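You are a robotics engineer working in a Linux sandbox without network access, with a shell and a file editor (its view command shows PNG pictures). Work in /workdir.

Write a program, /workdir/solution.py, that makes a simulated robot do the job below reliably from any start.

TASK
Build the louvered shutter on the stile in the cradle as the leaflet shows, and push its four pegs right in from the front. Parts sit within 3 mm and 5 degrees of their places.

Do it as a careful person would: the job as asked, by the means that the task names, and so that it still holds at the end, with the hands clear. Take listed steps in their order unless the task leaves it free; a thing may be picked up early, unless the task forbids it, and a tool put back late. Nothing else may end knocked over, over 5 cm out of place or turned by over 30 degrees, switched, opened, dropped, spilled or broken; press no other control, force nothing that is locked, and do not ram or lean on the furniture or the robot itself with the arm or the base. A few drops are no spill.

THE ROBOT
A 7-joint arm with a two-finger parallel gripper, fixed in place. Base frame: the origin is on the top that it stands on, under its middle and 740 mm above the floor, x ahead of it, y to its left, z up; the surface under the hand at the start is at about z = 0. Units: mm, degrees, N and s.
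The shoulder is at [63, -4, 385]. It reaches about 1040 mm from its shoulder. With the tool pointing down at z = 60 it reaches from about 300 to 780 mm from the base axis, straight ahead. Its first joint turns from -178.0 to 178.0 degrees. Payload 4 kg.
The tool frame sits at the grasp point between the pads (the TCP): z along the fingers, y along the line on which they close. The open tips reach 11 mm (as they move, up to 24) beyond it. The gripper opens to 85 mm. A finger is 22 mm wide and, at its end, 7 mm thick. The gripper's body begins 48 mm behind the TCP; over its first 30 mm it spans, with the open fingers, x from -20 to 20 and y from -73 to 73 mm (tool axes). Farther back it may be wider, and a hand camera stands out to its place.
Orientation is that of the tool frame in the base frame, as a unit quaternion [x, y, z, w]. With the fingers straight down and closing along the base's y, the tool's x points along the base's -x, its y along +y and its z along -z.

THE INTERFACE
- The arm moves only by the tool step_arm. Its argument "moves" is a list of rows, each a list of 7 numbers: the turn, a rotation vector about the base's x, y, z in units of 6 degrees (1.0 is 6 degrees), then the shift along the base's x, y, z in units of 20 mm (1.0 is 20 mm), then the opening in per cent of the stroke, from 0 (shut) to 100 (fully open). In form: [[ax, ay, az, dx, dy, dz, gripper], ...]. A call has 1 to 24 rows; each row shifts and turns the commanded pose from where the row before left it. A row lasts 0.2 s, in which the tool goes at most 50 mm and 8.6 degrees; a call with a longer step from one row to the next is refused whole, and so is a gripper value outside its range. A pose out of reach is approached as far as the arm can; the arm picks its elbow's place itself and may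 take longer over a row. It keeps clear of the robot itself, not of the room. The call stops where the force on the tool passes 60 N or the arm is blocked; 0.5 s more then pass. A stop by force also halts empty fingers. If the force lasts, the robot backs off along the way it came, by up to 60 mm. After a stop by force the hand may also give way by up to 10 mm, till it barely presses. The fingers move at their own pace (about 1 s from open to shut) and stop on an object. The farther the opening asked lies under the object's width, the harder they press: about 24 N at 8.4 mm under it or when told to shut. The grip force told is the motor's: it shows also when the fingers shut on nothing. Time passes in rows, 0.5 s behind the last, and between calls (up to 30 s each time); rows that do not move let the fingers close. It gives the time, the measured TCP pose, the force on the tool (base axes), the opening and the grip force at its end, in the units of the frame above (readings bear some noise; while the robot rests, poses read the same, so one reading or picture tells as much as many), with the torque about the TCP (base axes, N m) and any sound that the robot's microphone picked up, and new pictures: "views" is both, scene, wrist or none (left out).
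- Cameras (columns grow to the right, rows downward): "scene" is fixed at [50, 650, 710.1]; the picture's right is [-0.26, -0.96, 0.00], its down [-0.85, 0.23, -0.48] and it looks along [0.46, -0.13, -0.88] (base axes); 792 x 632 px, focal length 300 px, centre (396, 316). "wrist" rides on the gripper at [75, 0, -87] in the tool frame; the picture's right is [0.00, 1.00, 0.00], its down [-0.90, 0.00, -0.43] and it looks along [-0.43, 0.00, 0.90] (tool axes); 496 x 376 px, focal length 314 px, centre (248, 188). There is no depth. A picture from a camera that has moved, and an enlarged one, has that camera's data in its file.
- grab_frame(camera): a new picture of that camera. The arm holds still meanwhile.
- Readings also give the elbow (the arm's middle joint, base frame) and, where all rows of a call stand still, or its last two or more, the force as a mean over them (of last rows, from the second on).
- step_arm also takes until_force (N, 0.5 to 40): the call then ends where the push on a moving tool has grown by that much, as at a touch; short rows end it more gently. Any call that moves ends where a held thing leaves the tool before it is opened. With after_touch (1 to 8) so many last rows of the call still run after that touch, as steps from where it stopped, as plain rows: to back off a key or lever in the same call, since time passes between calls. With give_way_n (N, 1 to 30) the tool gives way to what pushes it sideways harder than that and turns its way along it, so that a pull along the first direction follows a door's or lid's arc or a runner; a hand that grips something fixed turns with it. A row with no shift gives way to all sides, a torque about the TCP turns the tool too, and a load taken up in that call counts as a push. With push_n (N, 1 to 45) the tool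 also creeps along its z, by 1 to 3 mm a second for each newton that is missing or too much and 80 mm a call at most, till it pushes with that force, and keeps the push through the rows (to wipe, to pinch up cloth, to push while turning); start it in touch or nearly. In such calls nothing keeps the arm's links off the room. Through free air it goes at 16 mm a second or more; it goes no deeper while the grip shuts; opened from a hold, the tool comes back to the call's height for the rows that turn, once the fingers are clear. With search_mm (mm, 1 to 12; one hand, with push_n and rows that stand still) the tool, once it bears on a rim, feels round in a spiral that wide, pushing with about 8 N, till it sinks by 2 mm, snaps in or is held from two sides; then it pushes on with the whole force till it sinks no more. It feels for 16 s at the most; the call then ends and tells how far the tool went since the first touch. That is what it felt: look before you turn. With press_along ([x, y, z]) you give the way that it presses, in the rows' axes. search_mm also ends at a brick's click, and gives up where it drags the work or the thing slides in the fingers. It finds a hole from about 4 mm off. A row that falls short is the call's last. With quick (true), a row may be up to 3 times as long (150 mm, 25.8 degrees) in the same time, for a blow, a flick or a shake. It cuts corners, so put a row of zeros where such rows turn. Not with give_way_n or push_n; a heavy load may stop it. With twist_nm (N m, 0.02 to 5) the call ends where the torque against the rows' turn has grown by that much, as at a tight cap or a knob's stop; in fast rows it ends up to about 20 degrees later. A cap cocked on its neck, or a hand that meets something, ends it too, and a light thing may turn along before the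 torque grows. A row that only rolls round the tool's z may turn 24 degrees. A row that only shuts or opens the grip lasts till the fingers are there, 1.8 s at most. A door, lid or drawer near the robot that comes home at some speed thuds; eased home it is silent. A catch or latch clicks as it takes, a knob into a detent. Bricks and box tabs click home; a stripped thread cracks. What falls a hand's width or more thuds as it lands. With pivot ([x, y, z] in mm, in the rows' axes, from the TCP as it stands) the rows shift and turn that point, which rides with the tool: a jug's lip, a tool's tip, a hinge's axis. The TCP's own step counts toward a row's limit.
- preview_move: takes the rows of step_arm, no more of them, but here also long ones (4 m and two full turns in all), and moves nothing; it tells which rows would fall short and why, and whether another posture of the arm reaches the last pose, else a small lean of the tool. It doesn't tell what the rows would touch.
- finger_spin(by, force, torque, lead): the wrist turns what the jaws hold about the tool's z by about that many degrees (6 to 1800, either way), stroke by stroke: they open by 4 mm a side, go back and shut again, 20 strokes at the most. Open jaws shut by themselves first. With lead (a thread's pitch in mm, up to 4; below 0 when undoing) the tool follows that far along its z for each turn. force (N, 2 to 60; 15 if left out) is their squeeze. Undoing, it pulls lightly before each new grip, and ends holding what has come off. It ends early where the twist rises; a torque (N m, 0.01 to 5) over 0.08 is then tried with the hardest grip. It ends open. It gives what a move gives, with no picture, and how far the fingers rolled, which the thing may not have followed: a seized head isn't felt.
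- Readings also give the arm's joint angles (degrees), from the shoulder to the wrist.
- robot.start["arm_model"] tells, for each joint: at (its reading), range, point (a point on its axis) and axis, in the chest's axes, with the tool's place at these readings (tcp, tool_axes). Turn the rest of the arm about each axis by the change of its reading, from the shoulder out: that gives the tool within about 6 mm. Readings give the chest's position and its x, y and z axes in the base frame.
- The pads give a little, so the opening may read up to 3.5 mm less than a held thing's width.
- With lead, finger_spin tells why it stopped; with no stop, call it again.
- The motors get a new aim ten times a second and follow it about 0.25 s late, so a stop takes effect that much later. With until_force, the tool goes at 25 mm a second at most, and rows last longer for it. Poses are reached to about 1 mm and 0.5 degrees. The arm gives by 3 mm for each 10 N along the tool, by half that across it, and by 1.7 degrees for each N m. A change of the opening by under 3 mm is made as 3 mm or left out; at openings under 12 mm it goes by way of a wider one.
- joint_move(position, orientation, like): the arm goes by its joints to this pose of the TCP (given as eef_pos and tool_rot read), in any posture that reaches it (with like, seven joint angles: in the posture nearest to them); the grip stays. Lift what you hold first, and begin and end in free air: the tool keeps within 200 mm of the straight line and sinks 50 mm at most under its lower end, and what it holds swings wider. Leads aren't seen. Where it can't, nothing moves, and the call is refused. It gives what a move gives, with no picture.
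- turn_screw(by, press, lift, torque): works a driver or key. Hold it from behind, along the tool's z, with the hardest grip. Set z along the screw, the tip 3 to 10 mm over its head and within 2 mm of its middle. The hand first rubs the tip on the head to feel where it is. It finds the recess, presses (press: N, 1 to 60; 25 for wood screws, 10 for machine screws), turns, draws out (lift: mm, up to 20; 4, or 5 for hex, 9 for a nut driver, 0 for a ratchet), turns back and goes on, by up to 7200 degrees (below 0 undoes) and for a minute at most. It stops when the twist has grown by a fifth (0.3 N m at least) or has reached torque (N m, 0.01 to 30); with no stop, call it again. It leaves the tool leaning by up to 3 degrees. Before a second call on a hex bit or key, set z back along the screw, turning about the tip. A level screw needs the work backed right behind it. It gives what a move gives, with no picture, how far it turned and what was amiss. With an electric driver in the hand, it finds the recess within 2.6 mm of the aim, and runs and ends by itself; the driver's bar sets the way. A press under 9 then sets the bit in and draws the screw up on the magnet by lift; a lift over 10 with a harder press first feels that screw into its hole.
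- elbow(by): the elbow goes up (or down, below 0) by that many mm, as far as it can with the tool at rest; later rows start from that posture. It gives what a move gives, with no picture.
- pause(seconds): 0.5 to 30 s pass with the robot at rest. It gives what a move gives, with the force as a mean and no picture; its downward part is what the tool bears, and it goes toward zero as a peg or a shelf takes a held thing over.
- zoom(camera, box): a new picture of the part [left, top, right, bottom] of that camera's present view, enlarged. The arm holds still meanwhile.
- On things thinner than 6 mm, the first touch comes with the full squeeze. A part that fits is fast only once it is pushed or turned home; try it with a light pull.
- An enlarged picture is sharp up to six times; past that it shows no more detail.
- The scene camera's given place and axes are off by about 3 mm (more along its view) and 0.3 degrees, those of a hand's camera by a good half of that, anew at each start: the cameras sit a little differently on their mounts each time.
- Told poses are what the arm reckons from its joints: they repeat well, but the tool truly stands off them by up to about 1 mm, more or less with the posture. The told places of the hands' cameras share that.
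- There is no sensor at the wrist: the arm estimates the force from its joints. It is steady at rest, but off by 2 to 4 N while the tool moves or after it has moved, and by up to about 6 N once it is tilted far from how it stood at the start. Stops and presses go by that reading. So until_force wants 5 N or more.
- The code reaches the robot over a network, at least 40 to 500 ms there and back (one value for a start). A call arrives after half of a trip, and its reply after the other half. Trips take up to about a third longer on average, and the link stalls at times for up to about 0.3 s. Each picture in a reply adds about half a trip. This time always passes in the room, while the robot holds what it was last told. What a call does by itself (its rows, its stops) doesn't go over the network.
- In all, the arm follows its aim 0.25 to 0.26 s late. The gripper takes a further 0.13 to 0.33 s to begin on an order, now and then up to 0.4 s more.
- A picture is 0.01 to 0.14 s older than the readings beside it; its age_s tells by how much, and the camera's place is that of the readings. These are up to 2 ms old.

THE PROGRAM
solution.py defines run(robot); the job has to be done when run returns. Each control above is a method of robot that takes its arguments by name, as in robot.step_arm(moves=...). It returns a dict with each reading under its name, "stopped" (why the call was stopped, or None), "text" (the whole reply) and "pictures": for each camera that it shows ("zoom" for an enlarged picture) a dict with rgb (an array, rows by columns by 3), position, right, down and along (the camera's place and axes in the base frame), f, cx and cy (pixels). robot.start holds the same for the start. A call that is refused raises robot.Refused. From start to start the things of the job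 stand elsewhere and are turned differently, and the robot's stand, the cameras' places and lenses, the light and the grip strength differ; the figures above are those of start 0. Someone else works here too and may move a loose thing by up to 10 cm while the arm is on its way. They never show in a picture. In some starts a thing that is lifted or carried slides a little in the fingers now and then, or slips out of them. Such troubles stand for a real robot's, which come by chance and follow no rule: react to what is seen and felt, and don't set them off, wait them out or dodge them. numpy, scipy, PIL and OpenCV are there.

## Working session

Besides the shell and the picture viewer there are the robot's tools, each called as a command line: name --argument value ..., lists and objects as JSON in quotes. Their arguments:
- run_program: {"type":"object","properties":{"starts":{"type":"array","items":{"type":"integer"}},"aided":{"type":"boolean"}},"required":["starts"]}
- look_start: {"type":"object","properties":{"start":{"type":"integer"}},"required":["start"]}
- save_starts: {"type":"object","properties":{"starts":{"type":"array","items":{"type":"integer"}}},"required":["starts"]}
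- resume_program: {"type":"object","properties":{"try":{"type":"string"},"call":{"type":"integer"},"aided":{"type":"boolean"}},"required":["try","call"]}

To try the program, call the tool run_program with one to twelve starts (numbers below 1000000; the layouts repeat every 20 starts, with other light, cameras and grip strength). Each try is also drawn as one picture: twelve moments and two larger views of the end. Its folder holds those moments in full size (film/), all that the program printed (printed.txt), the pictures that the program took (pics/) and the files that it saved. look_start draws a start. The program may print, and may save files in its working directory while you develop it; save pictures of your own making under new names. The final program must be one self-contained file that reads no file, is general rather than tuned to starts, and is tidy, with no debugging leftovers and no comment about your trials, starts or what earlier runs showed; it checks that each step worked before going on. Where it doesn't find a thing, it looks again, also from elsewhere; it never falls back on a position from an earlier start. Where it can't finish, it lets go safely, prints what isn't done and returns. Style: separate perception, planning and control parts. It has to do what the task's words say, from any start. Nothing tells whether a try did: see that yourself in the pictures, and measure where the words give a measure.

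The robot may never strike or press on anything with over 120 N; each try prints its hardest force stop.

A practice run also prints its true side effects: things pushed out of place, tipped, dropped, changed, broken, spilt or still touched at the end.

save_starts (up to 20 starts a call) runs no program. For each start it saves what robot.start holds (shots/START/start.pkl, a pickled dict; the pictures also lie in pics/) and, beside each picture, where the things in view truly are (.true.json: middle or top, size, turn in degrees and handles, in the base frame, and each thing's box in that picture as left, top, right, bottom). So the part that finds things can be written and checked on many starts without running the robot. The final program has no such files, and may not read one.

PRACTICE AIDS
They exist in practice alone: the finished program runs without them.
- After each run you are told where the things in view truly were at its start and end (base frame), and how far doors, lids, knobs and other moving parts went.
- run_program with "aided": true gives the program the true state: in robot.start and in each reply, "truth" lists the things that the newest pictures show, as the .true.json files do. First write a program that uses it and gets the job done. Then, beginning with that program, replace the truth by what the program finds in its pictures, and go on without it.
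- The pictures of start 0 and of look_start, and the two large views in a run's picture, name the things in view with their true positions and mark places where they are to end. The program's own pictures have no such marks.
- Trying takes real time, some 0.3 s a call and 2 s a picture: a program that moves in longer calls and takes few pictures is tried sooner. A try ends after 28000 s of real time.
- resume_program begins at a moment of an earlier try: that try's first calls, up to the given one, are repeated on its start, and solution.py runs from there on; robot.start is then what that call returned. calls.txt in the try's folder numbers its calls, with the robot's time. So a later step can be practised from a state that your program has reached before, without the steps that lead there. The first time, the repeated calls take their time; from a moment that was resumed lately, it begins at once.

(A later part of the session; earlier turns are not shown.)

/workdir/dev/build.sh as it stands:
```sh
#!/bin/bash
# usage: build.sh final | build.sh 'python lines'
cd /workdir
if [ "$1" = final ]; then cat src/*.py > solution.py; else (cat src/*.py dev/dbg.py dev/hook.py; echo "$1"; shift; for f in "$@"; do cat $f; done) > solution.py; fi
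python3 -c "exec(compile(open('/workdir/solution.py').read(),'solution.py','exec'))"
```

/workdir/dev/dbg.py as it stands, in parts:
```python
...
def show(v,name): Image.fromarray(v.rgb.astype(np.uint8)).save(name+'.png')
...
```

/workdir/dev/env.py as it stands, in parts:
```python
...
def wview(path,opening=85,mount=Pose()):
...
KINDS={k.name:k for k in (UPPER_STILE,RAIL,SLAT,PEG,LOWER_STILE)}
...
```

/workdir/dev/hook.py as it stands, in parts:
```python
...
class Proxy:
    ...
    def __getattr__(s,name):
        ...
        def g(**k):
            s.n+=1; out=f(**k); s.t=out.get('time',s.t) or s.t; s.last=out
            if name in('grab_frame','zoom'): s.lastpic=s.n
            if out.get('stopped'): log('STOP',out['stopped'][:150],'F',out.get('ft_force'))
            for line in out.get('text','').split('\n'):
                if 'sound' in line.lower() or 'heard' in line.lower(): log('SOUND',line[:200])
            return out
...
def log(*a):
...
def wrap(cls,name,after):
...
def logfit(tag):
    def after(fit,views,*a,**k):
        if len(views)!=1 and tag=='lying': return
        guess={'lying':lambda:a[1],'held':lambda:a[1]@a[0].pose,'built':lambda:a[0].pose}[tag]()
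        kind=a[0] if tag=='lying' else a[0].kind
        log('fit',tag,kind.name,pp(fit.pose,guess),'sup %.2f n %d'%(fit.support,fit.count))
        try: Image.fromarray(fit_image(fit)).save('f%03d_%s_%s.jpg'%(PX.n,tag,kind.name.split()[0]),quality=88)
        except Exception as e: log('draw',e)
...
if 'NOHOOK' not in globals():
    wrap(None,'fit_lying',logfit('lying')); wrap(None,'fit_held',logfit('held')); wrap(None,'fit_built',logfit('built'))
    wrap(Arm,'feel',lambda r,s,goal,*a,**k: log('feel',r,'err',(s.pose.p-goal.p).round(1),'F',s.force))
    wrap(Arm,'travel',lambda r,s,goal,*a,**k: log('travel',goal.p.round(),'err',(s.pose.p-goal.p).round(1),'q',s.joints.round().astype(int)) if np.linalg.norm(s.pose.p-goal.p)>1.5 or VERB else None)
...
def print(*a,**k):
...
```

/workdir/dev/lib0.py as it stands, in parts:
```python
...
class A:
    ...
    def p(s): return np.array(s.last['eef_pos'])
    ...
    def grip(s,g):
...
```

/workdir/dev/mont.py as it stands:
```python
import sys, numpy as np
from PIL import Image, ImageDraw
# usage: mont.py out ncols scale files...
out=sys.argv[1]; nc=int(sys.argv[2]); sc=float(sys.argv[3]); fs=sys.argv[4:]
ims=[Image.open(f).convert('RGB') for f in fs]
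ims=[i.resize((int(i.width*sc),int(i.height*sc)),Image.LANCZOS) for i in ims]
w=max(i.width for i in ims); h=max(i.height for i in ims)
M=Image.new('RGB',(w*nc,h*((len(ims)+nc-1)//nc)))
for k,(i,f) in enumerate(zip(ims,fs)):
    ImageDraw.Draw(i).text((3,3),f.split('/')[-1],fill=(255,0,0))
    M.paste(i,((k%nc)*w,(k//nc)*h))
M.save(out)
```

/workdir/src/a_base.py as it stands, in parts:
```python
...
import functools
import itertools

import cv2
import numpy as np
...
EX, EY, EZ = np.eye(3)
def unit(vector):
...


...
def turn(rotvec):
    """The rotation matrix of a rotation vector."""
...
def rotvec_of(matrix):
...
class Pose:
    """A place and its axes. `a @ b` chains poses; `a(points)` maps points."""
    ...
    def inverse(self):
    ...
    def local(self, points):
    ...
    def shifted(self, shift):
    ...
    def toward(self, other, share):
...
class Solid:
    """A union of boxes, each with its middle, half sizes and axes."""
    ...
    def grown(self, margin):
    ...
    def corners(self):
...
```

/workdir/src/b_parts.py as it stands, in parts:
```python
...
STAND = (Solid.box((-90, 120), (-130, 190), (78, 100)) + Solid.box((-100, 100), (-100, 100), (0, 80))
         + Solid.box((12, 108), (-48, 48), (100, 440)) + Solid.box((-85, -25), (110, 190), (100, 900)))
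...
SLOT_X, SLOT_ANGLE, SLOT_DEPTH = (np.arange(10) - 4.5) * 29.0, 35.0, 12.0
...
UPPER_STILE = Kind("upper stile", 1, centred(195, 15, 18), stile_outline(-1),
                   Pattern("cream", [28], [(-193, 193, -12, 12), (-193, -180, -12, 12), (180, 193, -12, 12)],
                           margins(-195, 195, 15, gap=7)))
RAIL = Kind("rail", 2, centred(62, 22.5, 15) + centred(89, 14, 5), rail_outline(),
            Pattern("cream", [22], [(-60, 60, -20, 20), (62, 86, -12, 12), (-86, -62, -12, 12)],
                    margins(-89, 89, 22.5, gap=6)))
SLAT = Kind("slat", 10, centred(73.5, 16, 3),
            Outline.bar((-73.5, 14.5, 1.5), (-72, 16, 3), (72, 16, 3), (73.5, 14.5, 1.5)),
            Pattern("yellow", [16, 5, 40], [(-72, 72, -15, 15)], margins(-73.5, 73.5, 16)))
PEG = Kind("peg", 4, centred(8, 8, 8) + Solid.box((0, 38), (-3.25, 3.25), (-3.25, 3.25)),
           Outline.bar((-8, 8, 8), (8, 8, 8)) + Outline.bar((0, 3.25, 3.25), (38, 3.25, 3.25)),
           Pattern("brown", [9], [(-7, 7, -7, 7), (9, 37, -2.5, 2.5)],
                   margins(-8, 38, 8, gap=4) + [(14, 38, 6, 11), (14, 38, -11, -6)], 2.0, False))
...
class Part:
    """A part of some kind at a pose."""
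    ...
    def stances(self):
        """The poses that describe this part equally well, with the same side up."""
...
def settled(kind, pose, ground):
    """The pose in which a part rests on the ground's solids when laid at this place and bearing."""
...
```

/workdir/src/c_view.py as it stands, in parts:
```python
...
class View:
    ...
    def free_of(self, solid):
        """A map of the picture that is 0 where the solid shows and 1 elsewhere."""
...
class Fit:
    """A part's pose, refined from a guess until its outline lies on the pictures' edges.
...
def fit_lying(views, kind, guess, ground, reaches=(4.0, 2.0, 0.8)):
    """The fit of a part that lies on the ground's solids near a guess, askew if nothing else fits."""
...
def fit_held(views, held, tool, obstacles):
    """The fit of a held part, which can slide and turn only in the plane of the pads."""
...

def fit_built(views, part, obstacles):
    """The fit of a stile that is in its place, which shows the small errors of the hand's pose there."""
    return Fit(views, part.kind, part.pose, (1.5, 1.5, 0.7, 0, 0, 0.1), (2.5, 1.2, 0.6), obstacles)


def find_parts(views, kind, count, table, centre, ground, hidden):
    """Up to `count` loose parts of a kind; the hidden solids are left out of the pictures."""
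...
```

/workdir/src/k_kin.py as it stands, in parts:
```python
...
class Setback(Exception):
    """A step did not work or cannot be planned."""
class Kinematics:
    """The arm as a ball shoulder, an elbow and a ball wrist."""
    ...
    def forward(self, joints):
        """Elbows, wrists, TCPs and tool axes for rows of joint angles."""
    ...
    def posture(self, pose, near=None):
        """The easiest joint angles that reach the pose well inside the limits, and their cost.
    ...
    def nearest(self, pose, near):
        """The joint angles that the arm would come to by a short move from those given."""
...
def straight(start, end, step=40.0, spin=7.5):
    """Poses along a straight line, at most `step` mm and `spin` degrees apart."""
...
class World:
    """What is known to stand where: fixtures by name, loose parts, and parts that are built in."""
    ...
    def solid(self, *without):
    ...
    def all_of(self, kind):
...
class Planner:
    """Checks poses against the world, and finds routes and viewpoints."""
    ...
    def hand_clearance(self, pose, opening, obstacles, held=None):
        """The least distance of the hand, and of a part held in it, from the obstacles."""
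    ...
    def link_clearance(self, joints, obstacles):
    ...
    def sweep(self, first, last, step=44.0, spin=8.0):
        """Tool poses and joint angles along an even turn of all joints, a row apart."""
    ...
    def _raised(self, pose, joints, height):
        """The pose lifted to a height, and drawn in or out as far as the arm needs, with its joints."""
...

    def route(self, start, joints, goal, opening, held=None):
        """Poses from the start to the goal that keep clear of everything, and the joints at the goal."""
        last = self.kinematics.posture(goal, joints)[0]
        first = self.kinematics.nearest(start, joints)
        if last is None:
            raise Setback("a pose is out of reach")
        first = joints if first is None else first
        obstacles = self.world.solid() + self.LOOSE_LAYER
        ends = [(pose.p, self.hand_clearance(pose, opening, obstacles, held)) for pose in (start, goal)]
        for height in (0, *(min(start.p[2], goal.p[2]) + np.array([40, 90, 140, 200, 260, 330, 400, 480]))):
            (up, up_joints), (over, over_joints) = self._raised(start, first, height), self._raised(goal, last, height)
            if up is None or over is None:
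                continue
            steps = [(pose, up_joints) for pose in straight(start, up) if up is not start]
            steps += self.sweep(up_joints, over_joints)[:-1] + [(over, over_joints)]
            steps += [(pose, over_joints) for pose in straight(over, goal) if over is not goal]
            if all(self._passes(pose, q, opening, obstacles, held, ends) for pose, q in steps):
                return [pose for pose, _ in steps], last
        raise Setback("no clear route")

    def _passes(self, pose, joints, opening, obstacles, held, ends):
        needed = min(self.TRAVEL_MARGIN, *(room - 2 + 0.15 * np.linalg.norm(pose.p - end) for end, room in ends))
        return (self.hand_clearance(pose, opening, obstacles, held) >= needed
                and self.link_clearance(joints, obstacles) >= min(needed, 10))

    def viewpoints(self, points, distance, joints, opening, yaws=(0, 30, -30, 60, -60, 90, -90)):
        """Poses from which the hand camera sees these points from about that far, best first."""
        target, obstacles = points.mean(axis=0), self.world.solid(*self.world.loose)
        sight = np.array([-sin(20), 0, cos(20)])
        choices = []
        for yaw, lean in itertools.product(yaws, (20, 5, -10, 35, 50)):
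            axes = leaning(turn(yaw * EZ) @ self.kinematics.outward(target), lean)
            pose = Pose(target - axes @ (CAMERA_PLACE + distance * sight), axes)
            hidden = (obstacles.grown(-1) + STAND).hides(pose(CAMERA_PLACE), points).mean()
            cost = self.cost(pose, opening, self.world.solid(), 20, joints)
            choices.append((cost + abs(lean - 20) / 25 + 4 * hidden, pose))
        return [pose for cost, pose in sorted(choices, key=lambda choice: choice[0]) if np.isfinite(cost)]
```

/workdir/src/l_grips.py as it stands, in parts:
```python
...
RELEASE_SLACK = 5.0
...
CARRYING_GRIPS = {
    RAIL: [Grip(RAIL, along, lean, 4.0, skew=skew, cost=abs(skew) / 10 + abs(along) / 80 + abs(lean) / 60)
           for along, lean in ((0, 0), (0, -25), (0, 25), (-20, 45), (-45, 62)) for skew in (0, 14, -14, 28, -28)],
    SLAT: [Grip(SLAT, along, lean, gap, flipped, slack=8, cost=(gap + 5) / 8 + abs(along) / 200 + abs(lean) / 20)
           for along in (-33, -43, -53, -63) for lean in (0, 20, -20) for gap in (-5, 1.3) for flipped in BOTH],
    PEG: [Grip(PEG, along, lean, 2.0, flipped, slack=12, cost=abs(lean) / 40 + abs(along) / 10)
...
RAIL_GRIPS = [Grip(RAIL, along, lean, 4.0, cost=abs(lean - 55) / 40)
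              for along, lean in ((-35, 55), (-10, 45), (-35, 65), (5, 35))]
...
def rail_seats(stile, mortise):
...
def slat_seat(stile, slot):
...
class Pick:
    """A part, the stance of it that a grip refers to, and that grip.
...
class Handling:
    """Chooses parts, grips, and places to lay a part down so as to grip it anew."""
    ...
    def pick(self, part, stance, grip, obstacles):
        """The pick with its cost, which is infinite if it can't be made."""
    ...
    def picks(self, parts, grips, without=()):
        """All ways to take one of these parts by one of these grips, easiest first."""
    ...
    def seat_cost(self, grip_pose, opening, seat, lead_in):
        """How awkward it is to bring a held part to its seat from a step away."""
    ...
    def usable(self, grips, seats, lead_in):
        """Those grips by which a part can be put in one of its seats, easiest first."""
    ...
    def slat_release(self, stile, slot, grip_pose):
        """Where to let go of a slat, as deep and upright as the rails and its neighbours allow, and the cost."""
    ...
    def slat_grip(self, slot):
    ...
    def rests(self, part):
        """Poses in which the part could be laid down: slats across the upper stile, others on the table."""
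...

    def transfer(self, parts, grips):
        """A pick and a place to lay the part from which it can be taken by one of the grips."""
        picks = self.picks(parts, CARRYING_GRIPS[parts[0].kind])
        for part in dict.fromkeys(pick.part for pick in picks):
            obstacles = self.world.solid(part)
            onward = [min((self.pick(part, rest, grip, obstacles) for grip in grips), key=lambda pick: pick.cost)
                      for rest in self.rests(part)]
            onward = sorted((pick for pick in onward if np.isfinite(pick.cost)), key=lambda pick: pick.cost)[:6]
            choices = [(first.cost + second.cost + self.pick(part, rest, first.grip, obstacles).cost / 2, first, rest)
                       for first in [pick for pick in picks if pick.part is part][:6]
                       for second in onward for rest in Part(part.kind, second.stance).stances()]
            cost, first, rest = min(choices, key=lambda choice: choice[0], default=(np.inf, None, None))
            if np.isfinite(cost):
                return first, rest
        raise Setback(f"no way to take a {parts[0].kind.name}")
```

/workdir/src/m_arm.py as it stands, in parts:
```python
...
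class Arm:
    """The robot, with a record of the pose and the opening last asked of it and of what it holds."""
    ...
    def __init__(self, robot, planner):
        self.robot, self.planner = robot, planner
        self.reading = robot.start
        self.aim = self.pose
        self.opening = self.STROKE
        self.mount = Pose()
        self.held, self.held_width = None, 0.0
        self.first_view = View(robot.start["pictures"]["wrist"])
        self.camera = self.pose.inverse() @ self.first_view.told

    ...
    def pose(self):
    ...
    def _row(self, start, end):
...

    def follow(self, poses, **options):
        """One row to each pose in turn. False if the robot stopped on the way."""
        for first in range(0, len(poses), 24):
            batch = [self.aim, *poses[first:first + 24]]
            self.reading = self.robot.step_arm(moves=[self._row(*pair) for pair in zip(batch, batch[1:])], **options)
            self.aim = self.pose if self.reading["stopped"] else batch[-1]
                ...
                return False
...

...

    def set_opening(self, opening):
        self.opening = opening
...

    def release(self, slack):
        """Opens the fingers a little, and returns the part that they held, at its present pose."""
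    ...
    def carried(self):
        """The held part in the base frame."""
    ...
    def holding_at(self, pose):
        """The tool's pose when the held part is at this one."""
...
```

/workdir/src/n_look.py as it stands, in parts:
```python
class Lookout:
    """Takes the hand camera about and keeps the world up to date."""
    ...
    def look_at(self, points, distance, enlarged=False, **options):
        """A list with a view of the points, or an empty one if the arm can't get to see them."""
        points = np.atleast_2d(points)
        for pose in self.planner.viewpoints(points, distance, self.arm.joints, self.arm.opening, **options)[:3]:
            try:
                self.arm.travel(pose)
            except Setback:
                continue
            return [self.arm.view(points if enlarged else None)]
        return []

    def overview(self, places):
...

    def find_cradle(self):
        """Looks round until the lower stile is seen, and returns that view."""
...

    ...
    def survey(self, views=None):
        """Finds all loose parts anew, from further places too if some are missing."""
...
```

View /workdir/runs/016_start1/film.png

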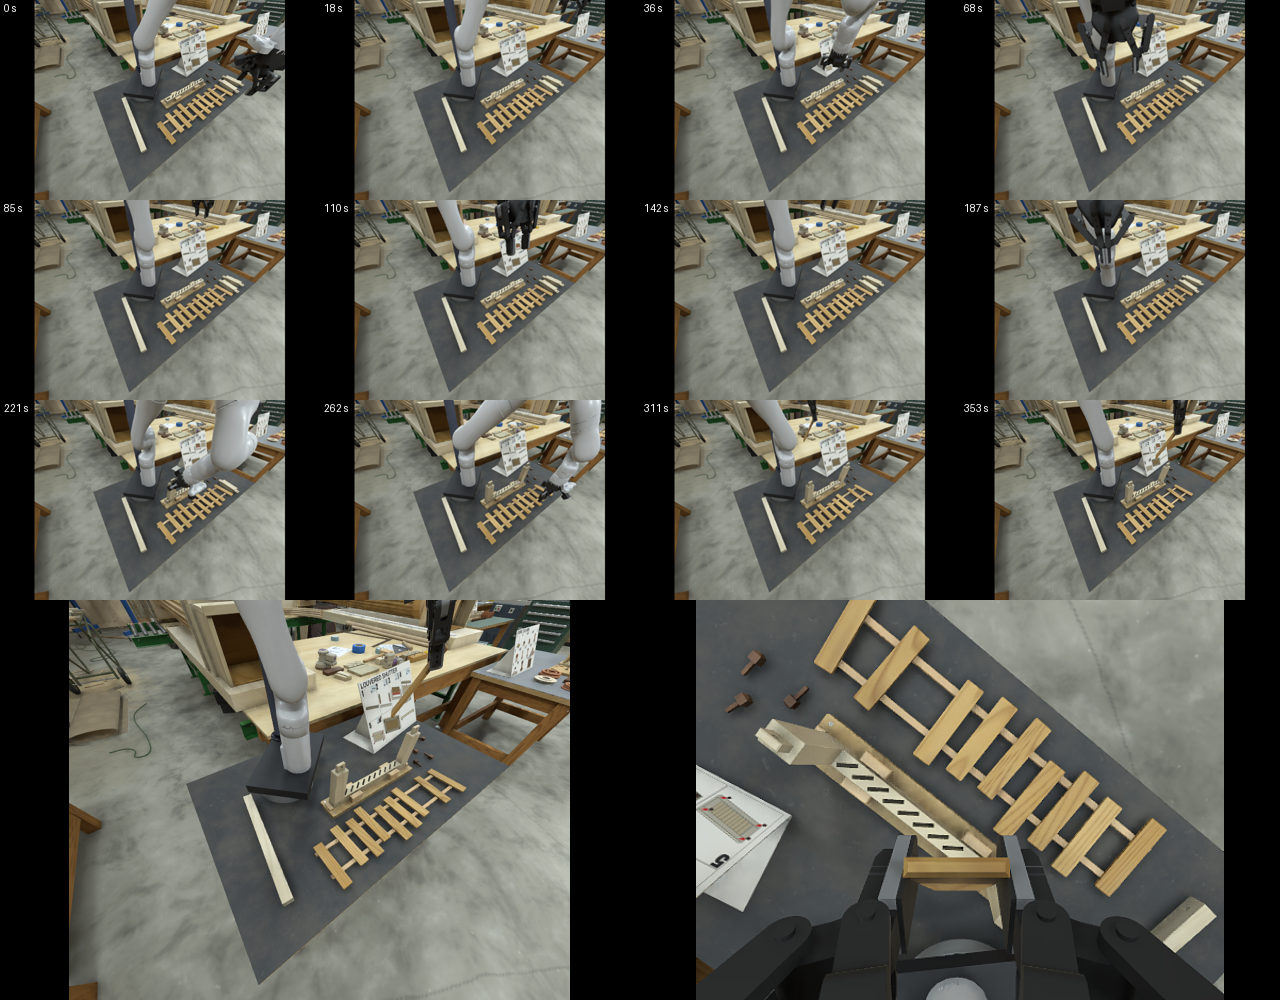

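```bash
cd /workdir && cat > dev/ck.py <<'EOF'
exec(open('/workdir/dev/env.py').read())
def load_ck(path):
    d=pickle.load(open(path,'rb')); w=World(); parts=lambda L:[Part(KINDS[n],Pose(*p)) for n,p in L]
    w.fixtures={k:Solid(*v) for k,v in d['fix'].items()}; w.loose=parts(d['loose']); w.built=parts(d['built']); w.stile=Pose(*d['stile']); w.table_outline=d['outline']
    pl=Planner(Kinematics(d['start']),w)
    return d,w,pl,Handling(pl)
EOF
cat > tmp/t1.py <<'EOF'
exec(open('/workdir/dev/ck.py').read())
for name,kind in (('slat10',SLAT),('rail2',RAIL)):
    d,w,pl,h=load_ck(f'/workdir/runs/016_start0/ck_{name}.pkl')
    print(name,[(p.kind.name,w.stile.local(p.pose.p).round()) for p in w.loose])
    G=[h.slat_grip(9)] if kind is SLAT else h.usable(RAIL_GRIPS,rail_seats(w.stile,1),40*EZ)
    P=h.picks(w.all_of(kind),G) if kind is RAIL else []
    if not P or P[0].cost>4: first,rest=h.transfer(w.all_of(kind),G)
    else: first=P[0]
    start=Pose(*d['aim']); q=pl.kinematics.posture(start)[0]; goal=first.hover
    print('start',start.p,q,'goal',goal.p,goal.z,pl.kinematics.posture(goal,q))
    obstacles=w.solid()+pl.LOOSE_LAYER; op=first.grip.opening
    ends=[(pose.p,pl.hand_clearance(pose,op,obstacles)) for pose in (start,goal)]; print(ends)
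    last=pl.kinematics.posture(goal,q)[0]
    for height in (0, *(min(start.p[2], goal.p[2]) + np.array([40, 90, 140, 200, 260, 330, 400, 480]))):
        (up, uq), (over, oq) = pl._raised(start, q, height), pl._raised(goal, last, height)
        if up is None or over is None: print(height,'none',up is None,over is None); continue
        steps = [(pose, uq,'u') for pose in straight(start, up) if up is not start]
        steps += [(a,b,'s') for a,b in pl.sweep(uq, oq)[:-1] + [(over, oq)]]
        steps += [(pose, oq,'d') for pose in straight(over, goal) if over is not goal]
        bad=[(t,pose.p.round(),round(pl.hand_clearance(pose,op,obstacles),1),round(pl.link_clearance(qq,obstacles))) for pose,qq,t in steps if not pl._passes(pose,qq,op,obstacles,None,ends)]
        print(round(height),len(bad),bad[:3])
EOF
python3 tmp/t1.py; sed -n 1,52p dev/lib0.py | grep -n -i -B2 -A6 joint_move; grep joint_move -B1 runs/011_start1/calls.txt | head -20
```

```text
slat10 [('upper stile', array([-391.,   53.,  -18.])), ('slat', array([  56., -145.,  -21.])), ('peg', array([509., 119., -28.])), ('peg', array([265.,   1., -28.])), ('peg', array([343.,  -1., -28.])), ('peg', array([427.,  15., -28.]))]
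start [289.3  329.61 238.62] [ 50.1   40.71   0.    85.5   -6.75  78.51 -12.31] goal [345.42 267.72  74.63] [ 0.  0. -1.] (array([ 43.19,  44.72,   0.  , 117.65,   0.  ,  17.63, -45.03]), np.float64(0.8984948064869238))
[(array([289.3 , 329.61, 238.62]), np.float64(18.50616325278595)), (array([345.42, 267.72,  74.63]), np.float64(13.62124841171873))]
0 3 [('s', array([302., 323., 203.]), np.float64(12.7), 114), ('s', array([315., 314., 170.]), np.float64(13.9), 94), ('s', array([341., 280.,  92.]), np.float64(13.8), 46)]
115 3 [('s', array([301., 322., 211.]), np.float64(17.4), 121), ('s', array([313., 313., 186.]), np.float64(20.0), 106), ('s', array([345., 268., 115.]), np.float64(16.1), 57)]
165 1 [('d', array([345., 268., 105.]), np.float64(13.6), 98)]
215 1 [('d', array([345., 268., 110.]), np.float64(14.1), 144)]
275 1 [('d', array([345., 268., 115.]), np.float64(16.1), 201)]
335 1 [('d', array([345., 268., 112.]), np.float64(14.8), 219)]
405 1 [('d', array([345., 268., 111.]), np.float64(14.6), 219)]
475 1 [('d', array([345., 268., 115.]), np.float64(16.1), 219)]
554.6299466352854 none True False
rail2 [('upper stile', array([-391.,   52.,  -18.])), ('rail', array([ 466., -134.,  -21.])), ('slat', array([ 127., -140.,  -21.])), ('slat', array([-180., -153.,  -21.])), ('slat', array([-115., -155.,  -21.])), ('slat', array([ -64., -131.,  -21.])), ('slat', array([  -1., -134.,  -21.])), ('slat', array([-301., -131.,  -21.])), ('slat', array([ 240., -153.,  -21.])), ('slat', array([ 180., -153.,  -21.])), ('slat', array([  55., -145.,  -21.])), ('slat', array([-233., -164.,  -21.])), ('peg', array([509., 119., -28.])), ('peg', array([265.,   1., -28.])), ('peg', array([427.,  16., -28.])), ('peg', array([343.,  -1., -28.]))]
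start [313.73  38.44 144.61] [ 4.43 58.56  0.   93.61 -3.53 81.84 -2.27] goal [392.71 675.85  72.46] [ 0.42  0.   -0.91] (array([73.34, 78.37,  0.  , 33.4 , 26.91, 63.09, 95.98]), np.float64(1.0294970413700155))
[(array([313.73,  38.44, 144.61]), np.float64(17.715484953526477)), (array([392.71, 675.85,  72.46]), np.float64(16.0))]
0 17 [('s', array([422., 125.,  82.]), np.float64(18.1), 117), ('s', array([437., 147.,  75.]), np.float64(10.1), 114), ('s', array([452., 171.,  68.]), np.float64(3.2), 111)]
112 12 [('s', array([437., 148.,  85.]), np.float64(20.0), 124), ('s', array([452., 172.,  80.]), np.float64(14.7), 123), ('s', array([464., 198.,  76.]), np.float64(10.5), 122)]
162 1 [('u', array([314.,  38., 162.]), np.float64(17.7), 127)]
212 1 [('u', array([314.,  38., 179.]), np.float64(17.7), 147)]
272 1 [('u', array([314.,  38., 177.]), np.float64(17.7), 183)]
332 1 [('u', array([314.,  38., 182.]), np.float64(18.0), 219)]
402 1 [('u', array([308.,  38., 181.]), np.float64(13.7), 219)]
472.46262806006877 none True False
552.4626280600688 none True True
29-    def jm(s,p,R,**k):
30-        try:
31:            s.last=s.r.joint_move(position=list(map(float,p)),orientation=list(Rot.from_matrix(R).as_quat()),**k)
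32-            print('jm',np.round(p,1),'err',np.round(s.p-p,1),'q',s.last['joint angles'],'t',s.last['time'],s.last['stopped'])
33-        except s.r.Refused as e: print('refused',e)
34-    def grip(s,g):
35-        s.g=g; s.last=s.r.step_arm(moves=[[0,0,0,0,0,0,g]]); print('grip',g,s.last['width'],s.last['grip_force'],s.last['time'])
36-    def campose(s,target,along,right,dist):
37-        along=unit(along); right=np.asarray(right,float); right=unit(right-along*(right@along))
1 7.9 s joint_move
```

```bash
cd /workdir && python3 - <<'EOF'
import re
def sub(path, old, new):
    s=open(path).read()
    assert s.count(old)==1,(path,old,s.count(old))
    open(path,'w').write(s.replace(old,new))

sub('src/a_base.py','import itertools\n','import itertools\nimport re\n')

# ---- route
s=open('src/k_kin.py').read()
a=s.index('    def route(self'); b=s.index('    def viewpoints(')
s=s[:a]+'''    def route(self, start, joints, goal, opening, held=None):
        """Poses, each with its joint angles, that lead up, across and down to the goal clear of everything."""
        last = self.kinematics.posture(goal, joints)[0]
        first = self.kinematics.nearest(start, joints)
        if last is None:
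            raise Setback("a pose is out of reach")
        first = joints if first is None else first
        obstacles = self.world.solid() + self.LOOSE_LAYER
        ends = [(pose.p, self.hand_clearance(pose, opening, obstacles, held) - 2) for pose in (start, goal)]

        def clear(pose, q, needed):
            return (self.hand_clearance(pose, opening, obstacles, held) >= needed
                    and self.link_clearance(q, obstacles) >= min(needed, 10))

        def margin(pose):
            return min(self.TRAVEL_MARGIN, *(room + 0.15 * np.linalg.norm(pose.p - end) for end, room in ends))

        for height in (0, *(min(start.p[2], goal.p[2]) + np.array([40, 90, 140, 200, 260, 330, 400, 480]))):
            (up, up_joints), (over, over_joints) = self._raised(start, first, height), self._raised(goal, last, height)
            if up is None or over is None:
                continue
            rise = [(pose, up_joints) for pose in straight(start, up) if up is not start]
            across = self.sweep(up_joints, over_joints)[:-1] + [(over, over_joints)]
            descent = [(pose, over_joints) for pose in straight(over, goal) if over is not goal]
            if (all(clear(pose, q, margin(pose)) for pose, q in across)
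                    and all(clear(pose, q, min(6, room)) for leg, (_, room) in zip((rise, descent), ends)
                            for pose, q in leg)):
                return rise + across + descent
        raise Setback("no clear route")

'''+s[b:]
open('src/k_kin.py','w').write(s)

# ---- arm
s=open('src/m_arm.py').read()
a=s.index('    def follow(self'); b=s.index('    def set_opening(')
s=s[:a]+'''    def _aim_after(self, stop, poses):
        """Where the robot's commanded pose is after a call through these poses."""
        if not stop:
            return poses[-1]
        row = re.search(r"row (\\d+).*row's line", stop)
        if row is None:
            return self.pose
        start, end = poses[int(row[1]) - 1], poses[int(row[1])]
        line = end.p - start.p
        return start.toward(end, (self.pose.p - start.p) @ line / max(line @ line, 1e-6))

    def follow(self, poses, **options):
        """One row to each pose in turn. False if the robot stopped on the way."""
        for first in range(0, len(poses), 24):
            batch = [self.aim, *poses[first:first + 24]]
            self.reading = self.robot.step_arm(moves=[self._row(*pair) for pair in zip(batch, batch[1:])], **options)
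            self.aim = self._aim_after(self.reading["stopped"], batch)
            if self.held is not None and self.width < self.held_width - 6:
                name, self.held = self.held.kind.name, None
                raise Setback(f"the {name} slipped out of the fingers")
            if self.reading["stopped"]:
                return False
        return True

    def move(self, *poses, step=30.0, spin=7.5, **options):
        """Along straight lines through the poses. False if the robot stopped on the way."""
        stops = [self.aim, *poses]
        return self.follow([pose for pair in zip(stops, stops[1:]) for pose in straight(*pair, step, spin)], **options)

    def steered(self, goal):
        """The pose to ask for in order to reach the goal, given how the arm now lags behind its aim."""
        pose = self.pose
        return Pose(goal.p + self.aim.p - pose.p, self.aim.R @ pose.R.T @ goal.R)

    def travel(self, goal, opening=None):
        """To the goal by a clear route, the elbow kept up and the fingers going to the opening meanwhile."""
        gap = self.width if opening is None else max(self.width, opening)
        route = self.planner.route(self.aim, self.joints, goal, gap, self.held)
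        self.opening = self.opening if opening is None else opening
        for leg in np.array_split(np.arange(len(route)), 1 + len(route) // 12):
            if not self.move(*(route[i][0] for i in leg), step=49, spin=8.5):
                raise Setback("the arm was stopped on its way")
            sag = self.planner.kinematics.forward(route[leg[-1]][1])[0][0, 2] - self.reading["elbow"][2]
            if sag > 45 and leg[-1] < len(route) - 1:
                self.reading = self.robot.elbow(by=float(sag))
        missed = np.linalg.norm(self.pose.p - goal.p) > 4 or np.linalg.norm(rotvec_of(self.pose.R @ goal.R.T)) > 2
        self.aim = goal.toward(self.pose, 1.0 if missed else 0.25)
        if missed:
            raise Setback("the arm fell short of its goal")

    def feel(self, goal, step=5.0, force=10.0):
        """Slowly in a straight line until something is in the way. Returns how far the tool fell short."""
        way, end = unit(goal.p - self.aim.p), goal.p + self.pose.p - self.aim.p
        for _ in range(4):
            start = self.pose
            if self.move(goal, step=step, until_force=force) or (self.pose.p - start.p) @ way < 0.7:
                break
        return (end - self.pose.p) @ way

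'''+s[b:]
s=s.replace("self.held, self.held_width = None, 0.0","self.held, self.grip, self.held_width = None, None, 0.0")
open('src/m_arm.py','w').write(s)

# ---- handling
s=open('src/l_grips.py').read()
a=s.index('    def transfer(self')
s=s[:a]+'''    def best_rest(self, part, firsts, grips):
        """Of the first picks, the best to lay the part where one of the grips can take it, and that place."""
        obstacles = self.world.solid(part)
        onward = [min((self.pick(part, rest, grip, obstacles) for grip in grips), key=lambda pick: pick.cost)
                  for rest in self.rests(part)]
        onward = sorted((pick for pick in onward if np.isfinite(pick.cost)), key=lambda pick: pick.cost)[:8]
        choices = [(first.cost + second.cost + self.pick(part, rest, first.grip, obstacles).cost / 2, first, rest)
                   for first in firsts for second in onward for rest in Part(part.kind, second.stance).stances()]
        cost, first, rest = min(choices, key=lambda choice: choice[0], default=(np.inf, None, None))
        return (first, rest) if np.isfinite(cost) else None

    def transfer(self, parts, grips):
        """A pick and a place to lay the part from which it can be taken by one of the grips."""
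        picks = self.picks(parts, CARRYING_GRIPS[parts[0].kind])
        for part in dict.fromkeys(pick.part for pick in picks):
            plan = self.best_rest(part, [pick for pick in picks if pick.part is part][:6], grips)
            if plan:
                return plan
        raise Setback(f"no way to take a {parts[0].kind.name}")


'''
open('src/l_grips.py','w').write(s)
EOF
sed -n 1,30p runs/016_start0/calls.txt | head -5; ls runs/016_start0/pics | head -30
```

```text
1 4.6 s step_arm
2 5.0 s grab_frame
3 9.5 s step_arm
4 10.0 s grab_frame
5 15.2 s step_arm
000_scene.json
000_scene.png
000_wrist.json
000_wrist.png
002_wrist.json
002_wrist.png
005_wrist.json
005_wrist.png
008_wrist.json
008_wrist.png
010_wrist.json
010_wrist.png
013_wrist.json
013_wrist.png
015_wrist.json
015_wrist.png
018_wrist.json
018_wrist.png
021_wrist.json
021_wrist.png
024_wrist.json
024_wrist.png
031_zoom.json
031_zoom.png
040_wrist.json
040_wrist.png
043_wrist.json
043_wrist.png
045_wrist.json
045_wrist.png
```

View /workdir/runs/016_start0/film.png

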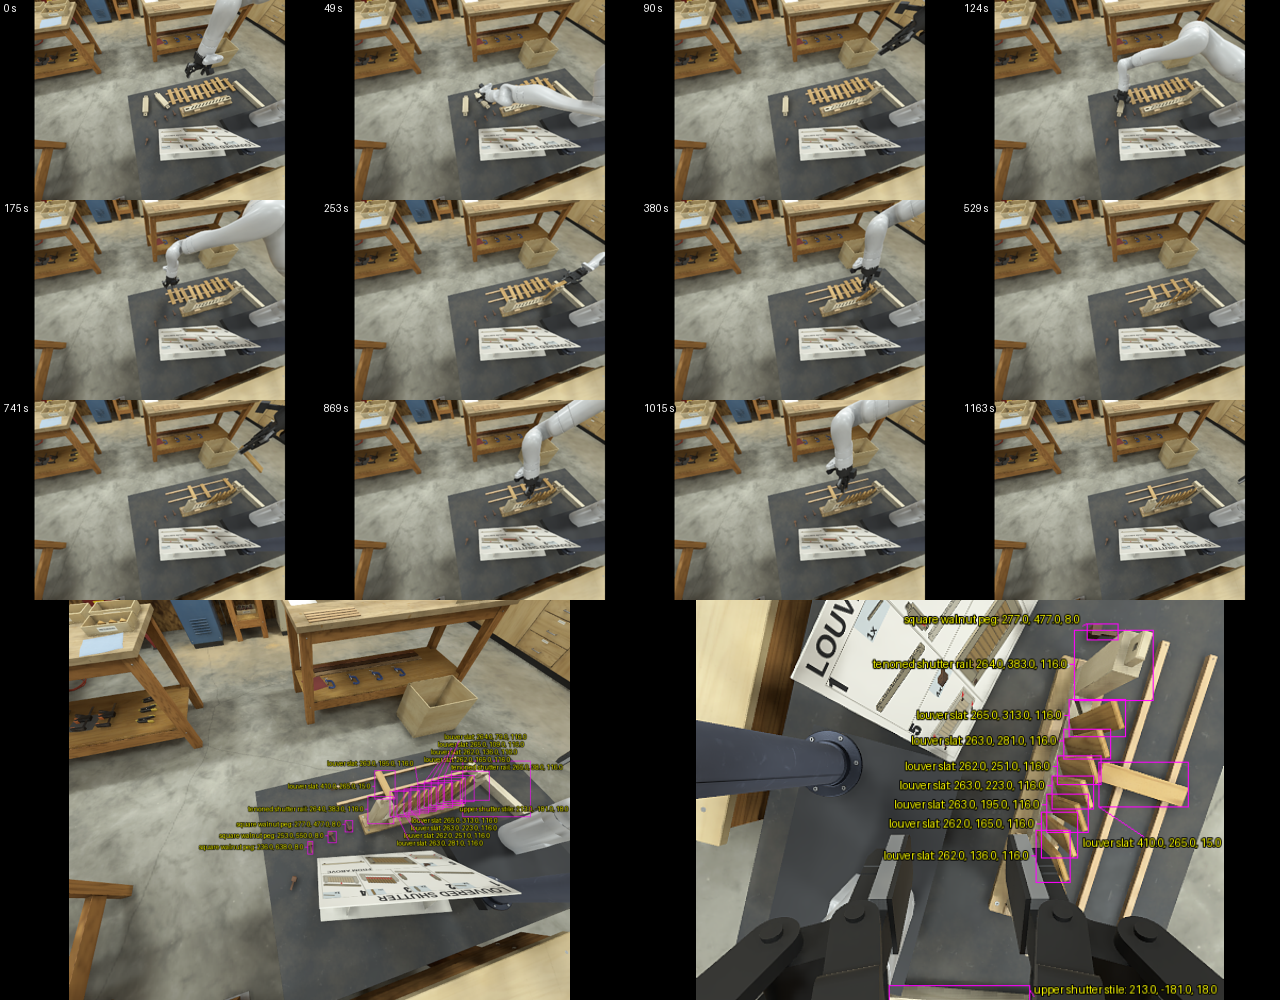

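```bash
cd /workdir && cat > src/p_hand.py <<'EOF'
class Porter:
    """Picks parts up and lays them down."""

    def __init__(self, arm, handling, lookout):
        self.arm, self.handling, self.lookout, self.world = arm, handling, lookout, handling.world

    def fetch(self, kind, grips):
        """Gets a part of this kind into one of the grips, by way of a better place if need be."""
        arm, parts = self.arm, self.world.all_of(kind)
        if arm.held is not None:
            plan = self.handling.best_rest(arm.carried, [Pick(arm.carried, arm.carried.pose, arm.grip, 0.0)], grips)
            if plan is None:
                raise Setback(f"no place to lay the {kind.name} down")
            parts = [self.lay(plan[1])]
        if not parts:
            raise Setback(f"no {kind.name} is to be seen")
        picks = self.handling.picks([part for part in parts if kind is not SLAT or part.pose.p[2] > 30], grips)
        if not picks or picks[0].cost > 4:
            pick, rest = self.handling.transfer(parts, grips)
            self.take(pick)
            picks = self.handling.picks([self.lay(rest)], grips)
        if not picks:
            raise Setback(f"the {kind.name} lies badly")
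        self.take(picks[0])

    def take(self, pick):
        """Looks at the part from just above, grips it and lifts it."""
        arm, part, grip = self.arm, pick.part, pick.grip
        obstacles = self.world.solid(part)
        views = self.lookout.view_ends(part) if part.kind is UPPER_STILE else []
        arm.travel(pick.hover, grip.opening)
        views.append(arm.view())
        fit = fit_lying(views, part.kind, pick.stance, obstacles, (12.0, 6.0, 3.0, 1.5, 0.7)[len(views) == 1:])
        if fit.support < 0.5:
            raise Setback(f"the {part.kind.name} is not where it was")
        part.pose = fit.pose
        pick = self.handling.pick(part, fit.pose, grip, obstacles)
        if not np.isfinite(pick.cost):
            raise Setback(f"the {part.kind.name} can't be gripped as planned")
        if np.linalg.norm(pick.hover.p - arm.aim.p) > 3:
            arm.move(pick.hover)
        if arm.feel(pick.tool) > 3:
            raise Setback(f"something is in the way of the fingers at the {part.kind.name}")
        if not grip.width - 5 < arm.set_opening(0) < grip.opening - 5:
            arm.set_opening(grip.opening)
            raise Setback(f"the fingers missed the {part.kind.name}")
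        self.world.loose.remove(part)
        arm.held = Part(part.kind, grip.closed.inverse().shifted(arm.pose.local(pick.tool.p) * [1, 0, 1]))
        arm.grip, arm.held_width = grip, arm.width
        arm.move(pick.hover.shifted(10 * EZ))

    def check_hold(self, view):
        """Finds how the part sits in the fingers now."""
        arm = self.arm
        fit = fit_held([view], arm.held, arm.pose, self.world.solid())
        if fit.support < 0.35:
            raise Setback(f"the {arm.held.kind.name} has shifted in the fingers")
        arm.held.pose = arm.pose.inverse() @ fit.pose

    def lay(self, rest):
        """Lays the held part down, and returns it as it lies."""
        arm, ground = self.arm, self.world.solid()
        hover = arm.holding_at(rest.shifted(max(35.0, 55.0 - rest.p[2] + arm.held.kind.half[2]) * EZ))
        arm.travel(hover)
        view = arm.view()
        self.check_hold(view)
        if arm.held.kind is SLAT and rest.p[2] > 30:
            stage = self.world.all_of(UPPER_STILE)[0]
            if fit_placed([view], stage, self.world.solid(stage) + arm.carried.solid).support < 0.4:
                raise Setback("the upper stile is not where it was")
        arm.feel(arm.holding_at(rest.shifted(0.3 * EZ)))
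        part = arm.release(10)
        part.pose = settled(part.kind, part.pose, ground)
        self.world.loose.append(part)
        arm.move(hover)
        return part


EOF
python3 - <<'EOF'
def sub(path, old, new):
    s=open(path).read()
    assert s.count(old)==1,(path,old,s.count(old))
    open(path,'w').write(s.replace(old,new))
sub('src/c_view.py','''def fit_built(views, part, obstacles):
    """The fit of a stile that is in its place, which shows the small errors of the hand's pose there."""
    return Fit(views, part.kind, part.pose, (1.5, 1.5, 0.7, 0, 0, 0.1), (2.5, 1.2, 0.6), obstacles)
''','''def fit_placed(views, part, obstacles):
    """The fit of a part that is in its known place, which shows the small errors of the hand's pose there."""
    shifts = 1.5 - 0.8 * np.abs(part.pose.R[2])
    return Fit(views, part.kind, part.pose, (*shifts, *(0.1 * np.abs(part.pose.R[2]))), (3.0, 1.2, 0.6), obstacles)
''')
sub('src/n_look.py','''    def find_cradle(self):''','''    def view_ends(self, part):
        """Close views of a long part's two ends."""
        return [view for end in (-1, 1) for view in self.look_at(part.pose(end * part.kind.half[0] * EX), 240)]

    def find_cradle(self):''')
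sub('dev/hook.py',"wrap(None,'fit_built',logfit('built'))","wrap(None,'fit_placed',logfit('built'))")
sub('dev/hook.py',"if len(views)!=1 and tag=='lying': return","if len(views)>3 and tag=='lying': return")
sub('dev/hook.py',"log('feel',r,","log('feel',round(r,1),")
sub('dev/hook.py',"            if name in('grab_frame','zoom')","            if name=='elbow': log('ELBOW',k,out['joint angles'],out['eef_pos'])\n            if name in('grab_frame','zoom')")
EOF
cat > src/r_job.py <<'EOF'
# =============================================================================
# The job
# =============================================================================


class Builder:
    """The steps of the leaflet."""

    def __init__(self, robot):
        self.world = World()
        planner = Planner(Kinematics(robot.start), self.world)
        self.arm, self.handling = Arm(robot, planner), Handling(planner)
        self.lookout = Lookout(self.arm)
        self.porter = Porter(self.arm, self.handling, self.lookout)

    def sight(self, part, spot):
        """Sees the held part and a built one round a spot in one picture; returns the built one's pose."""
        arm, held = self.arm, self.arm.carried
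        ends = held.kind.solid.corners().reshape(-1, 3)
        ends[:, 0] = np.maximum(ends[:, 0], -10)
        view = arm.view(np.vstack([held.pose(ends), spot + 30 * np.array([self.world.stile.x, -self.world.stile.x])]))
        self.porter.check_hold(view)
        fit = fit_placed([view], part, self.world.solid(part) + arm.carried.solid)
        return fit.pose if fit.support > 0.4 else part.pose

    def stand_in_stile(self, aim_for, depth):
        """Brings the held part over its hole from the front and lowers it by the hole's depth.

        `aim_for` gives the part's final pose for a pose of the lower stile.
        """
        arm, stile = self.arm, self.world.stile
        aside = -22 * stile.y
        for attempt in range(3):
            seat = aim_for(stile)
            standoff = arm.holding_at(seat.shifted((depth + 10) * EZ + aside))
            arm.move(standoff) if attempt else arm.travel(standoff)
            seat = aim_for(self.sight(self.world.built[0], stile([stile.local(seat.p)[0], 0, 18])))
            arm.move(*(arm.holding_at(seat.shifted((depth + height) * EZ)) for height in (10, 4)), step=8)
            arm.move(arm.steered(arm.holding_at(seat.shifted((depth + 2) * EZ))))
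            arm.feel(arm.steered(arm.holding_at(seat.shifted(-0.3 * EZ))), step=3)
            if arm.carried.pose.p[2] < seat.p[2] + min(4, depth - 4):
                return
            arm.move(arm.holding_at(seat.shifted((depth + 10) * EZ)))
        raise Setback(f"the {arm.held.kind.name} does not go in")

    def let_go(self, seat):
        """Leaves the held part in its seat and backs away."""
        arm = self.arm
        self.world.built.append(Part(arm.release(RELEASE_SLACK).kind, seat))
        arm.move(arm.aim.shifted(-12 * arm.aim.z), arm.aim.shifted(-45 * arm.aim.z), step=12)

    def fetch_for(self, kind, grips, seats, lead_in):
        """Fetches a part in a grip that suits one of the seats, and returns that seat's index."""
        self.porter.fetch(kind, self.handling.usable(grips, seats, lead_in))
        grip_pose = self.arm.held.pose.inverse()
        return np.argmin([self.handling.seat_cost(grip_pose, kind.width + 6, seat, lead_in) for seat in seats])

    def set_rail(self, mortise):
        seats = rail_seats(self.world.stile, mortise)
        side = self.fetch_for(RAIL, RAIL_GRIPS, seats, 40 * EZ)
        self.stand_in_stile(lambda stile: rail_seats(stile, mortise)[side], 27)
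        self.let_go(seats[side])

    def set_slat(self, slot):
        arm, seat = self.arm, slat_seat(self.world.stile, slot)
        self.porter.fetch(SLAT, [self.handling.slat_grip(slot)])

        def aim_for(stile):
            return self.handling.slat_release(stile, slot, arm.held.pose.inverse())[1]

        self.stand_in_stile(aim_for, SLOT_DEPTH - (aim_for(self.world.stile).p[2] - seat.p[2]))
        self.let_go(seat)

    def steps(self):
        """The job as a list of named steps."""
        return ([("finding the parts", self.lookout.first_survey)]
                + [(f"rail {i + 1}", functools.partial(self.set_rail, i)) for i in range(2)]
                + [(f"slat {i + 1}", functools.partial(self.set_slat, i)) for i in range(10)])

    def recover(self):
        """Gets the hand clear and looks at the table anew."""
        arm = self.arm
        arm.move(arm.aim.shifted(50 * EZ))
        self.lookout.survey()

    def attempt(self, name, step):
        for attempt in range(4):
            try:
                if attempt and self.world.built:
                    self.recover()
                step()
                return True
            except Setback as setback:
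                print(f"{name}: {setback}")
        return False


def run(robot):
    builder = Builder(robot)
    steps = builder.steps()
    for index, (name, step) in enumerate(steps):
        if not builder.attempt(name, step):
            print("Not done:", ", ".join(name for name, _ in steps[index:]))
            return
EOF
cat > tmp/after1.py <<'EOF'
def AFTER(b):
    st=b.world.stile
    for x in (-75,75):
        pts=st([[x+dx,dy,153] for dx in (-75,75) for dy in (-25,25)])
        for v in b.lookout.look_at(pts,230,enlarged=True): show(v,'top%d'%x)
EOF
dev/build.sh 'VERB=False' tmp/after1.py
cat > tmp/t2.py <<'EOF'
exec(open('/workdir/dev/ck.py').read())
d,w,pl,h=load_ck('/workdir/runs/016_start0/ck_slat3.pkl')
import json
fs=sorted(glob.glob('/workdir/runs/016_start0/pics/*wrist.json'))
hi=[f for f in fs if json.load(open(f))['position'][2]>450]
print([os.path.basename(f) for f in hi][:24])
V=[wview(f[:-5]+'.png',40,Pose(*d['mount'])) for f in hi[9:13]]
hidden = sum([part.solid for part in w.built[1:]], STAND + w.fixtures["leaflet"])
old=w.loose; w.loose=[]
for kind,count in ((UPPER_STILE,1),(SLAT,8),(PEG,4)):
    P=find_parts(V,kind,count,d['table'],w.stile(-30*EY),w.solid(),hidden); w.loose+=P
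    print(kind.name,len(P),[w.stile.local(p.pose.p).round() for p in P])
print([(p.kind.name,w.stile.local(p.pose.p).round()) for p in old])
EOF
python3 tmp/t2.py
```

```text
['002_wrist.json', '005_wrist.json', '008_wrist.json', '010_wrist.json', '013_wrist.json', '040_wrist.json', '043_wrist.json', '045_wrist.json', '048_wrist.json', '146_wrist.json', '148_wrist.json', '150_wrist.json', '152_wrist.json', '155_wrist.json', '157_wrist.json', '159_wrist.json', '161_wrist.json', '163_wrist.json', '248_wrist.json', '250_wrist.json', '252_wrist.json', '254_wrist.json', '259_wrist.json', '261_wrist.json']
upper stile 0 []
slat 8 [array([ 127., -140.,  -21.]), array([-301., -131.,  -21.]), array([ -64., -131.,  -21.]), array([-115., -156.,  -21.]), array([  -1., -134.,  -21.]), array([-180., -153.,  -21.]), array([  55., -145.,  -21.]), array([-233., -164.,  -21.])]
peg 4 [array([509., 119., -28.]), array([427.,  15., -28.]), array([265.,   1., -28.]), array([343.,  -1., -28.])]
[('upper stile', array([-391.,   53.,  -18.])), ('slat', array([ 127., -141.,  -21.])), ('slat', array([-301., -131.,  -21.])), ('slat', array([-115., -155.,  -21.])), ('slat', array([ -64., -131.,  -21.])), ('slat', array([  -1., -134.,  -21.])), ('slat', array([-180., -153.,  -21.])), ('slat', array([  55., -145.,  -21.])), ('slat', array([-233., -164.,  -21.])), ('peg', array([509., 119., -28.])), ('peg', array([427.,  16., -28.])), ('peg', array([265.,   1., -28.])), ('peg', array([343.,  -1., -28.]))]
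```

```bash
cd /workdir && python3 dev/mont.py tmp/m.png 2 1 runs/016_start0/pics/{146,148,150,152}_wrist.png
```

```text
(no output)
```

View /workdir/tmp/m.png

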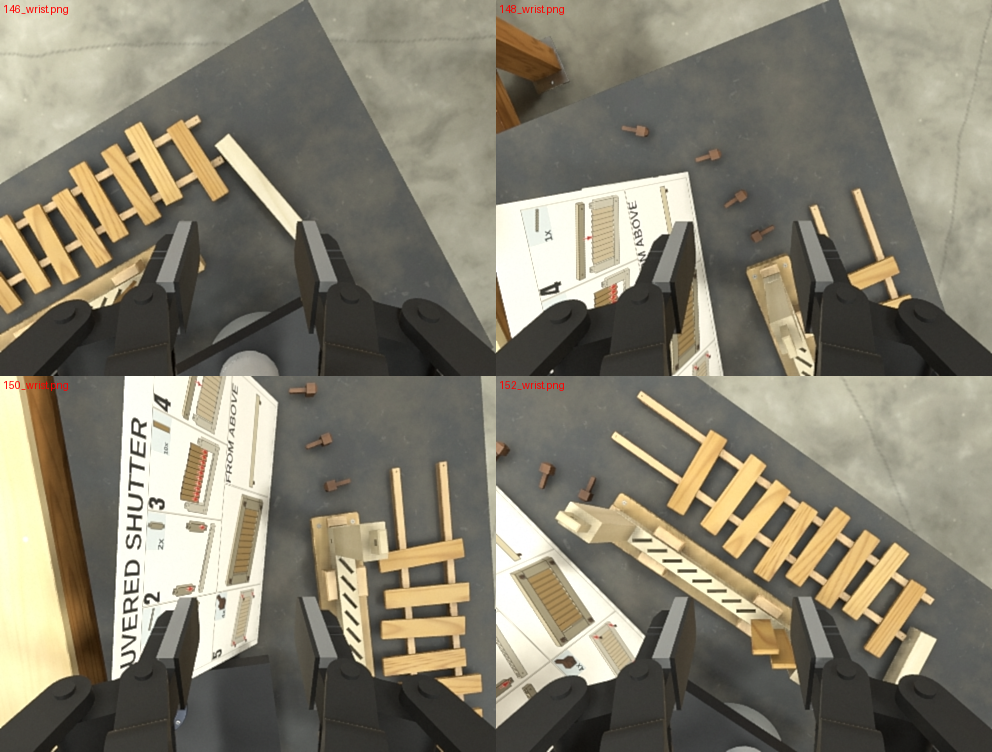

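```bash
cd /workdir && python3 - <<'EOF'
def sub(path, old, new):
    s=open(path).read()
    assert s.count(old)==1,(path,old,s.count(old))
    open(path,'w').write(s.replace(old,new))
sub('src/n_look.py','''        points = np.atleast_2d(points)
        for pose in self.planner.viewpoints(points, distance, self.arm.joints, self.arm.opening, **options)[:3]:
            try:
                self.arm.travel(pose)
            except Setback:
                continue
            return [self.arm.view(points if enlarged else None)]
        return []
''','''        arm, points = self.arm, np.atleast_2d(points)
        for pose in self.planner.viewpoints(points, distance, arm.joints, arm.STROKE, **options)[:3]:
            try:
                arm.travel(pose, arm.STROKE if arm.held is None else None)
            except Setback:
                continue
            view = arm.view(points if enlarged else None)
            if arm.held is not None:
                view.clear *= view.free_of(arm.carried.solid.grown(3))
            return [view]
        return []
''')
EOF
dev/build.sh 'VERB=False' tmp/after1.py
```

```text
(no output)
```

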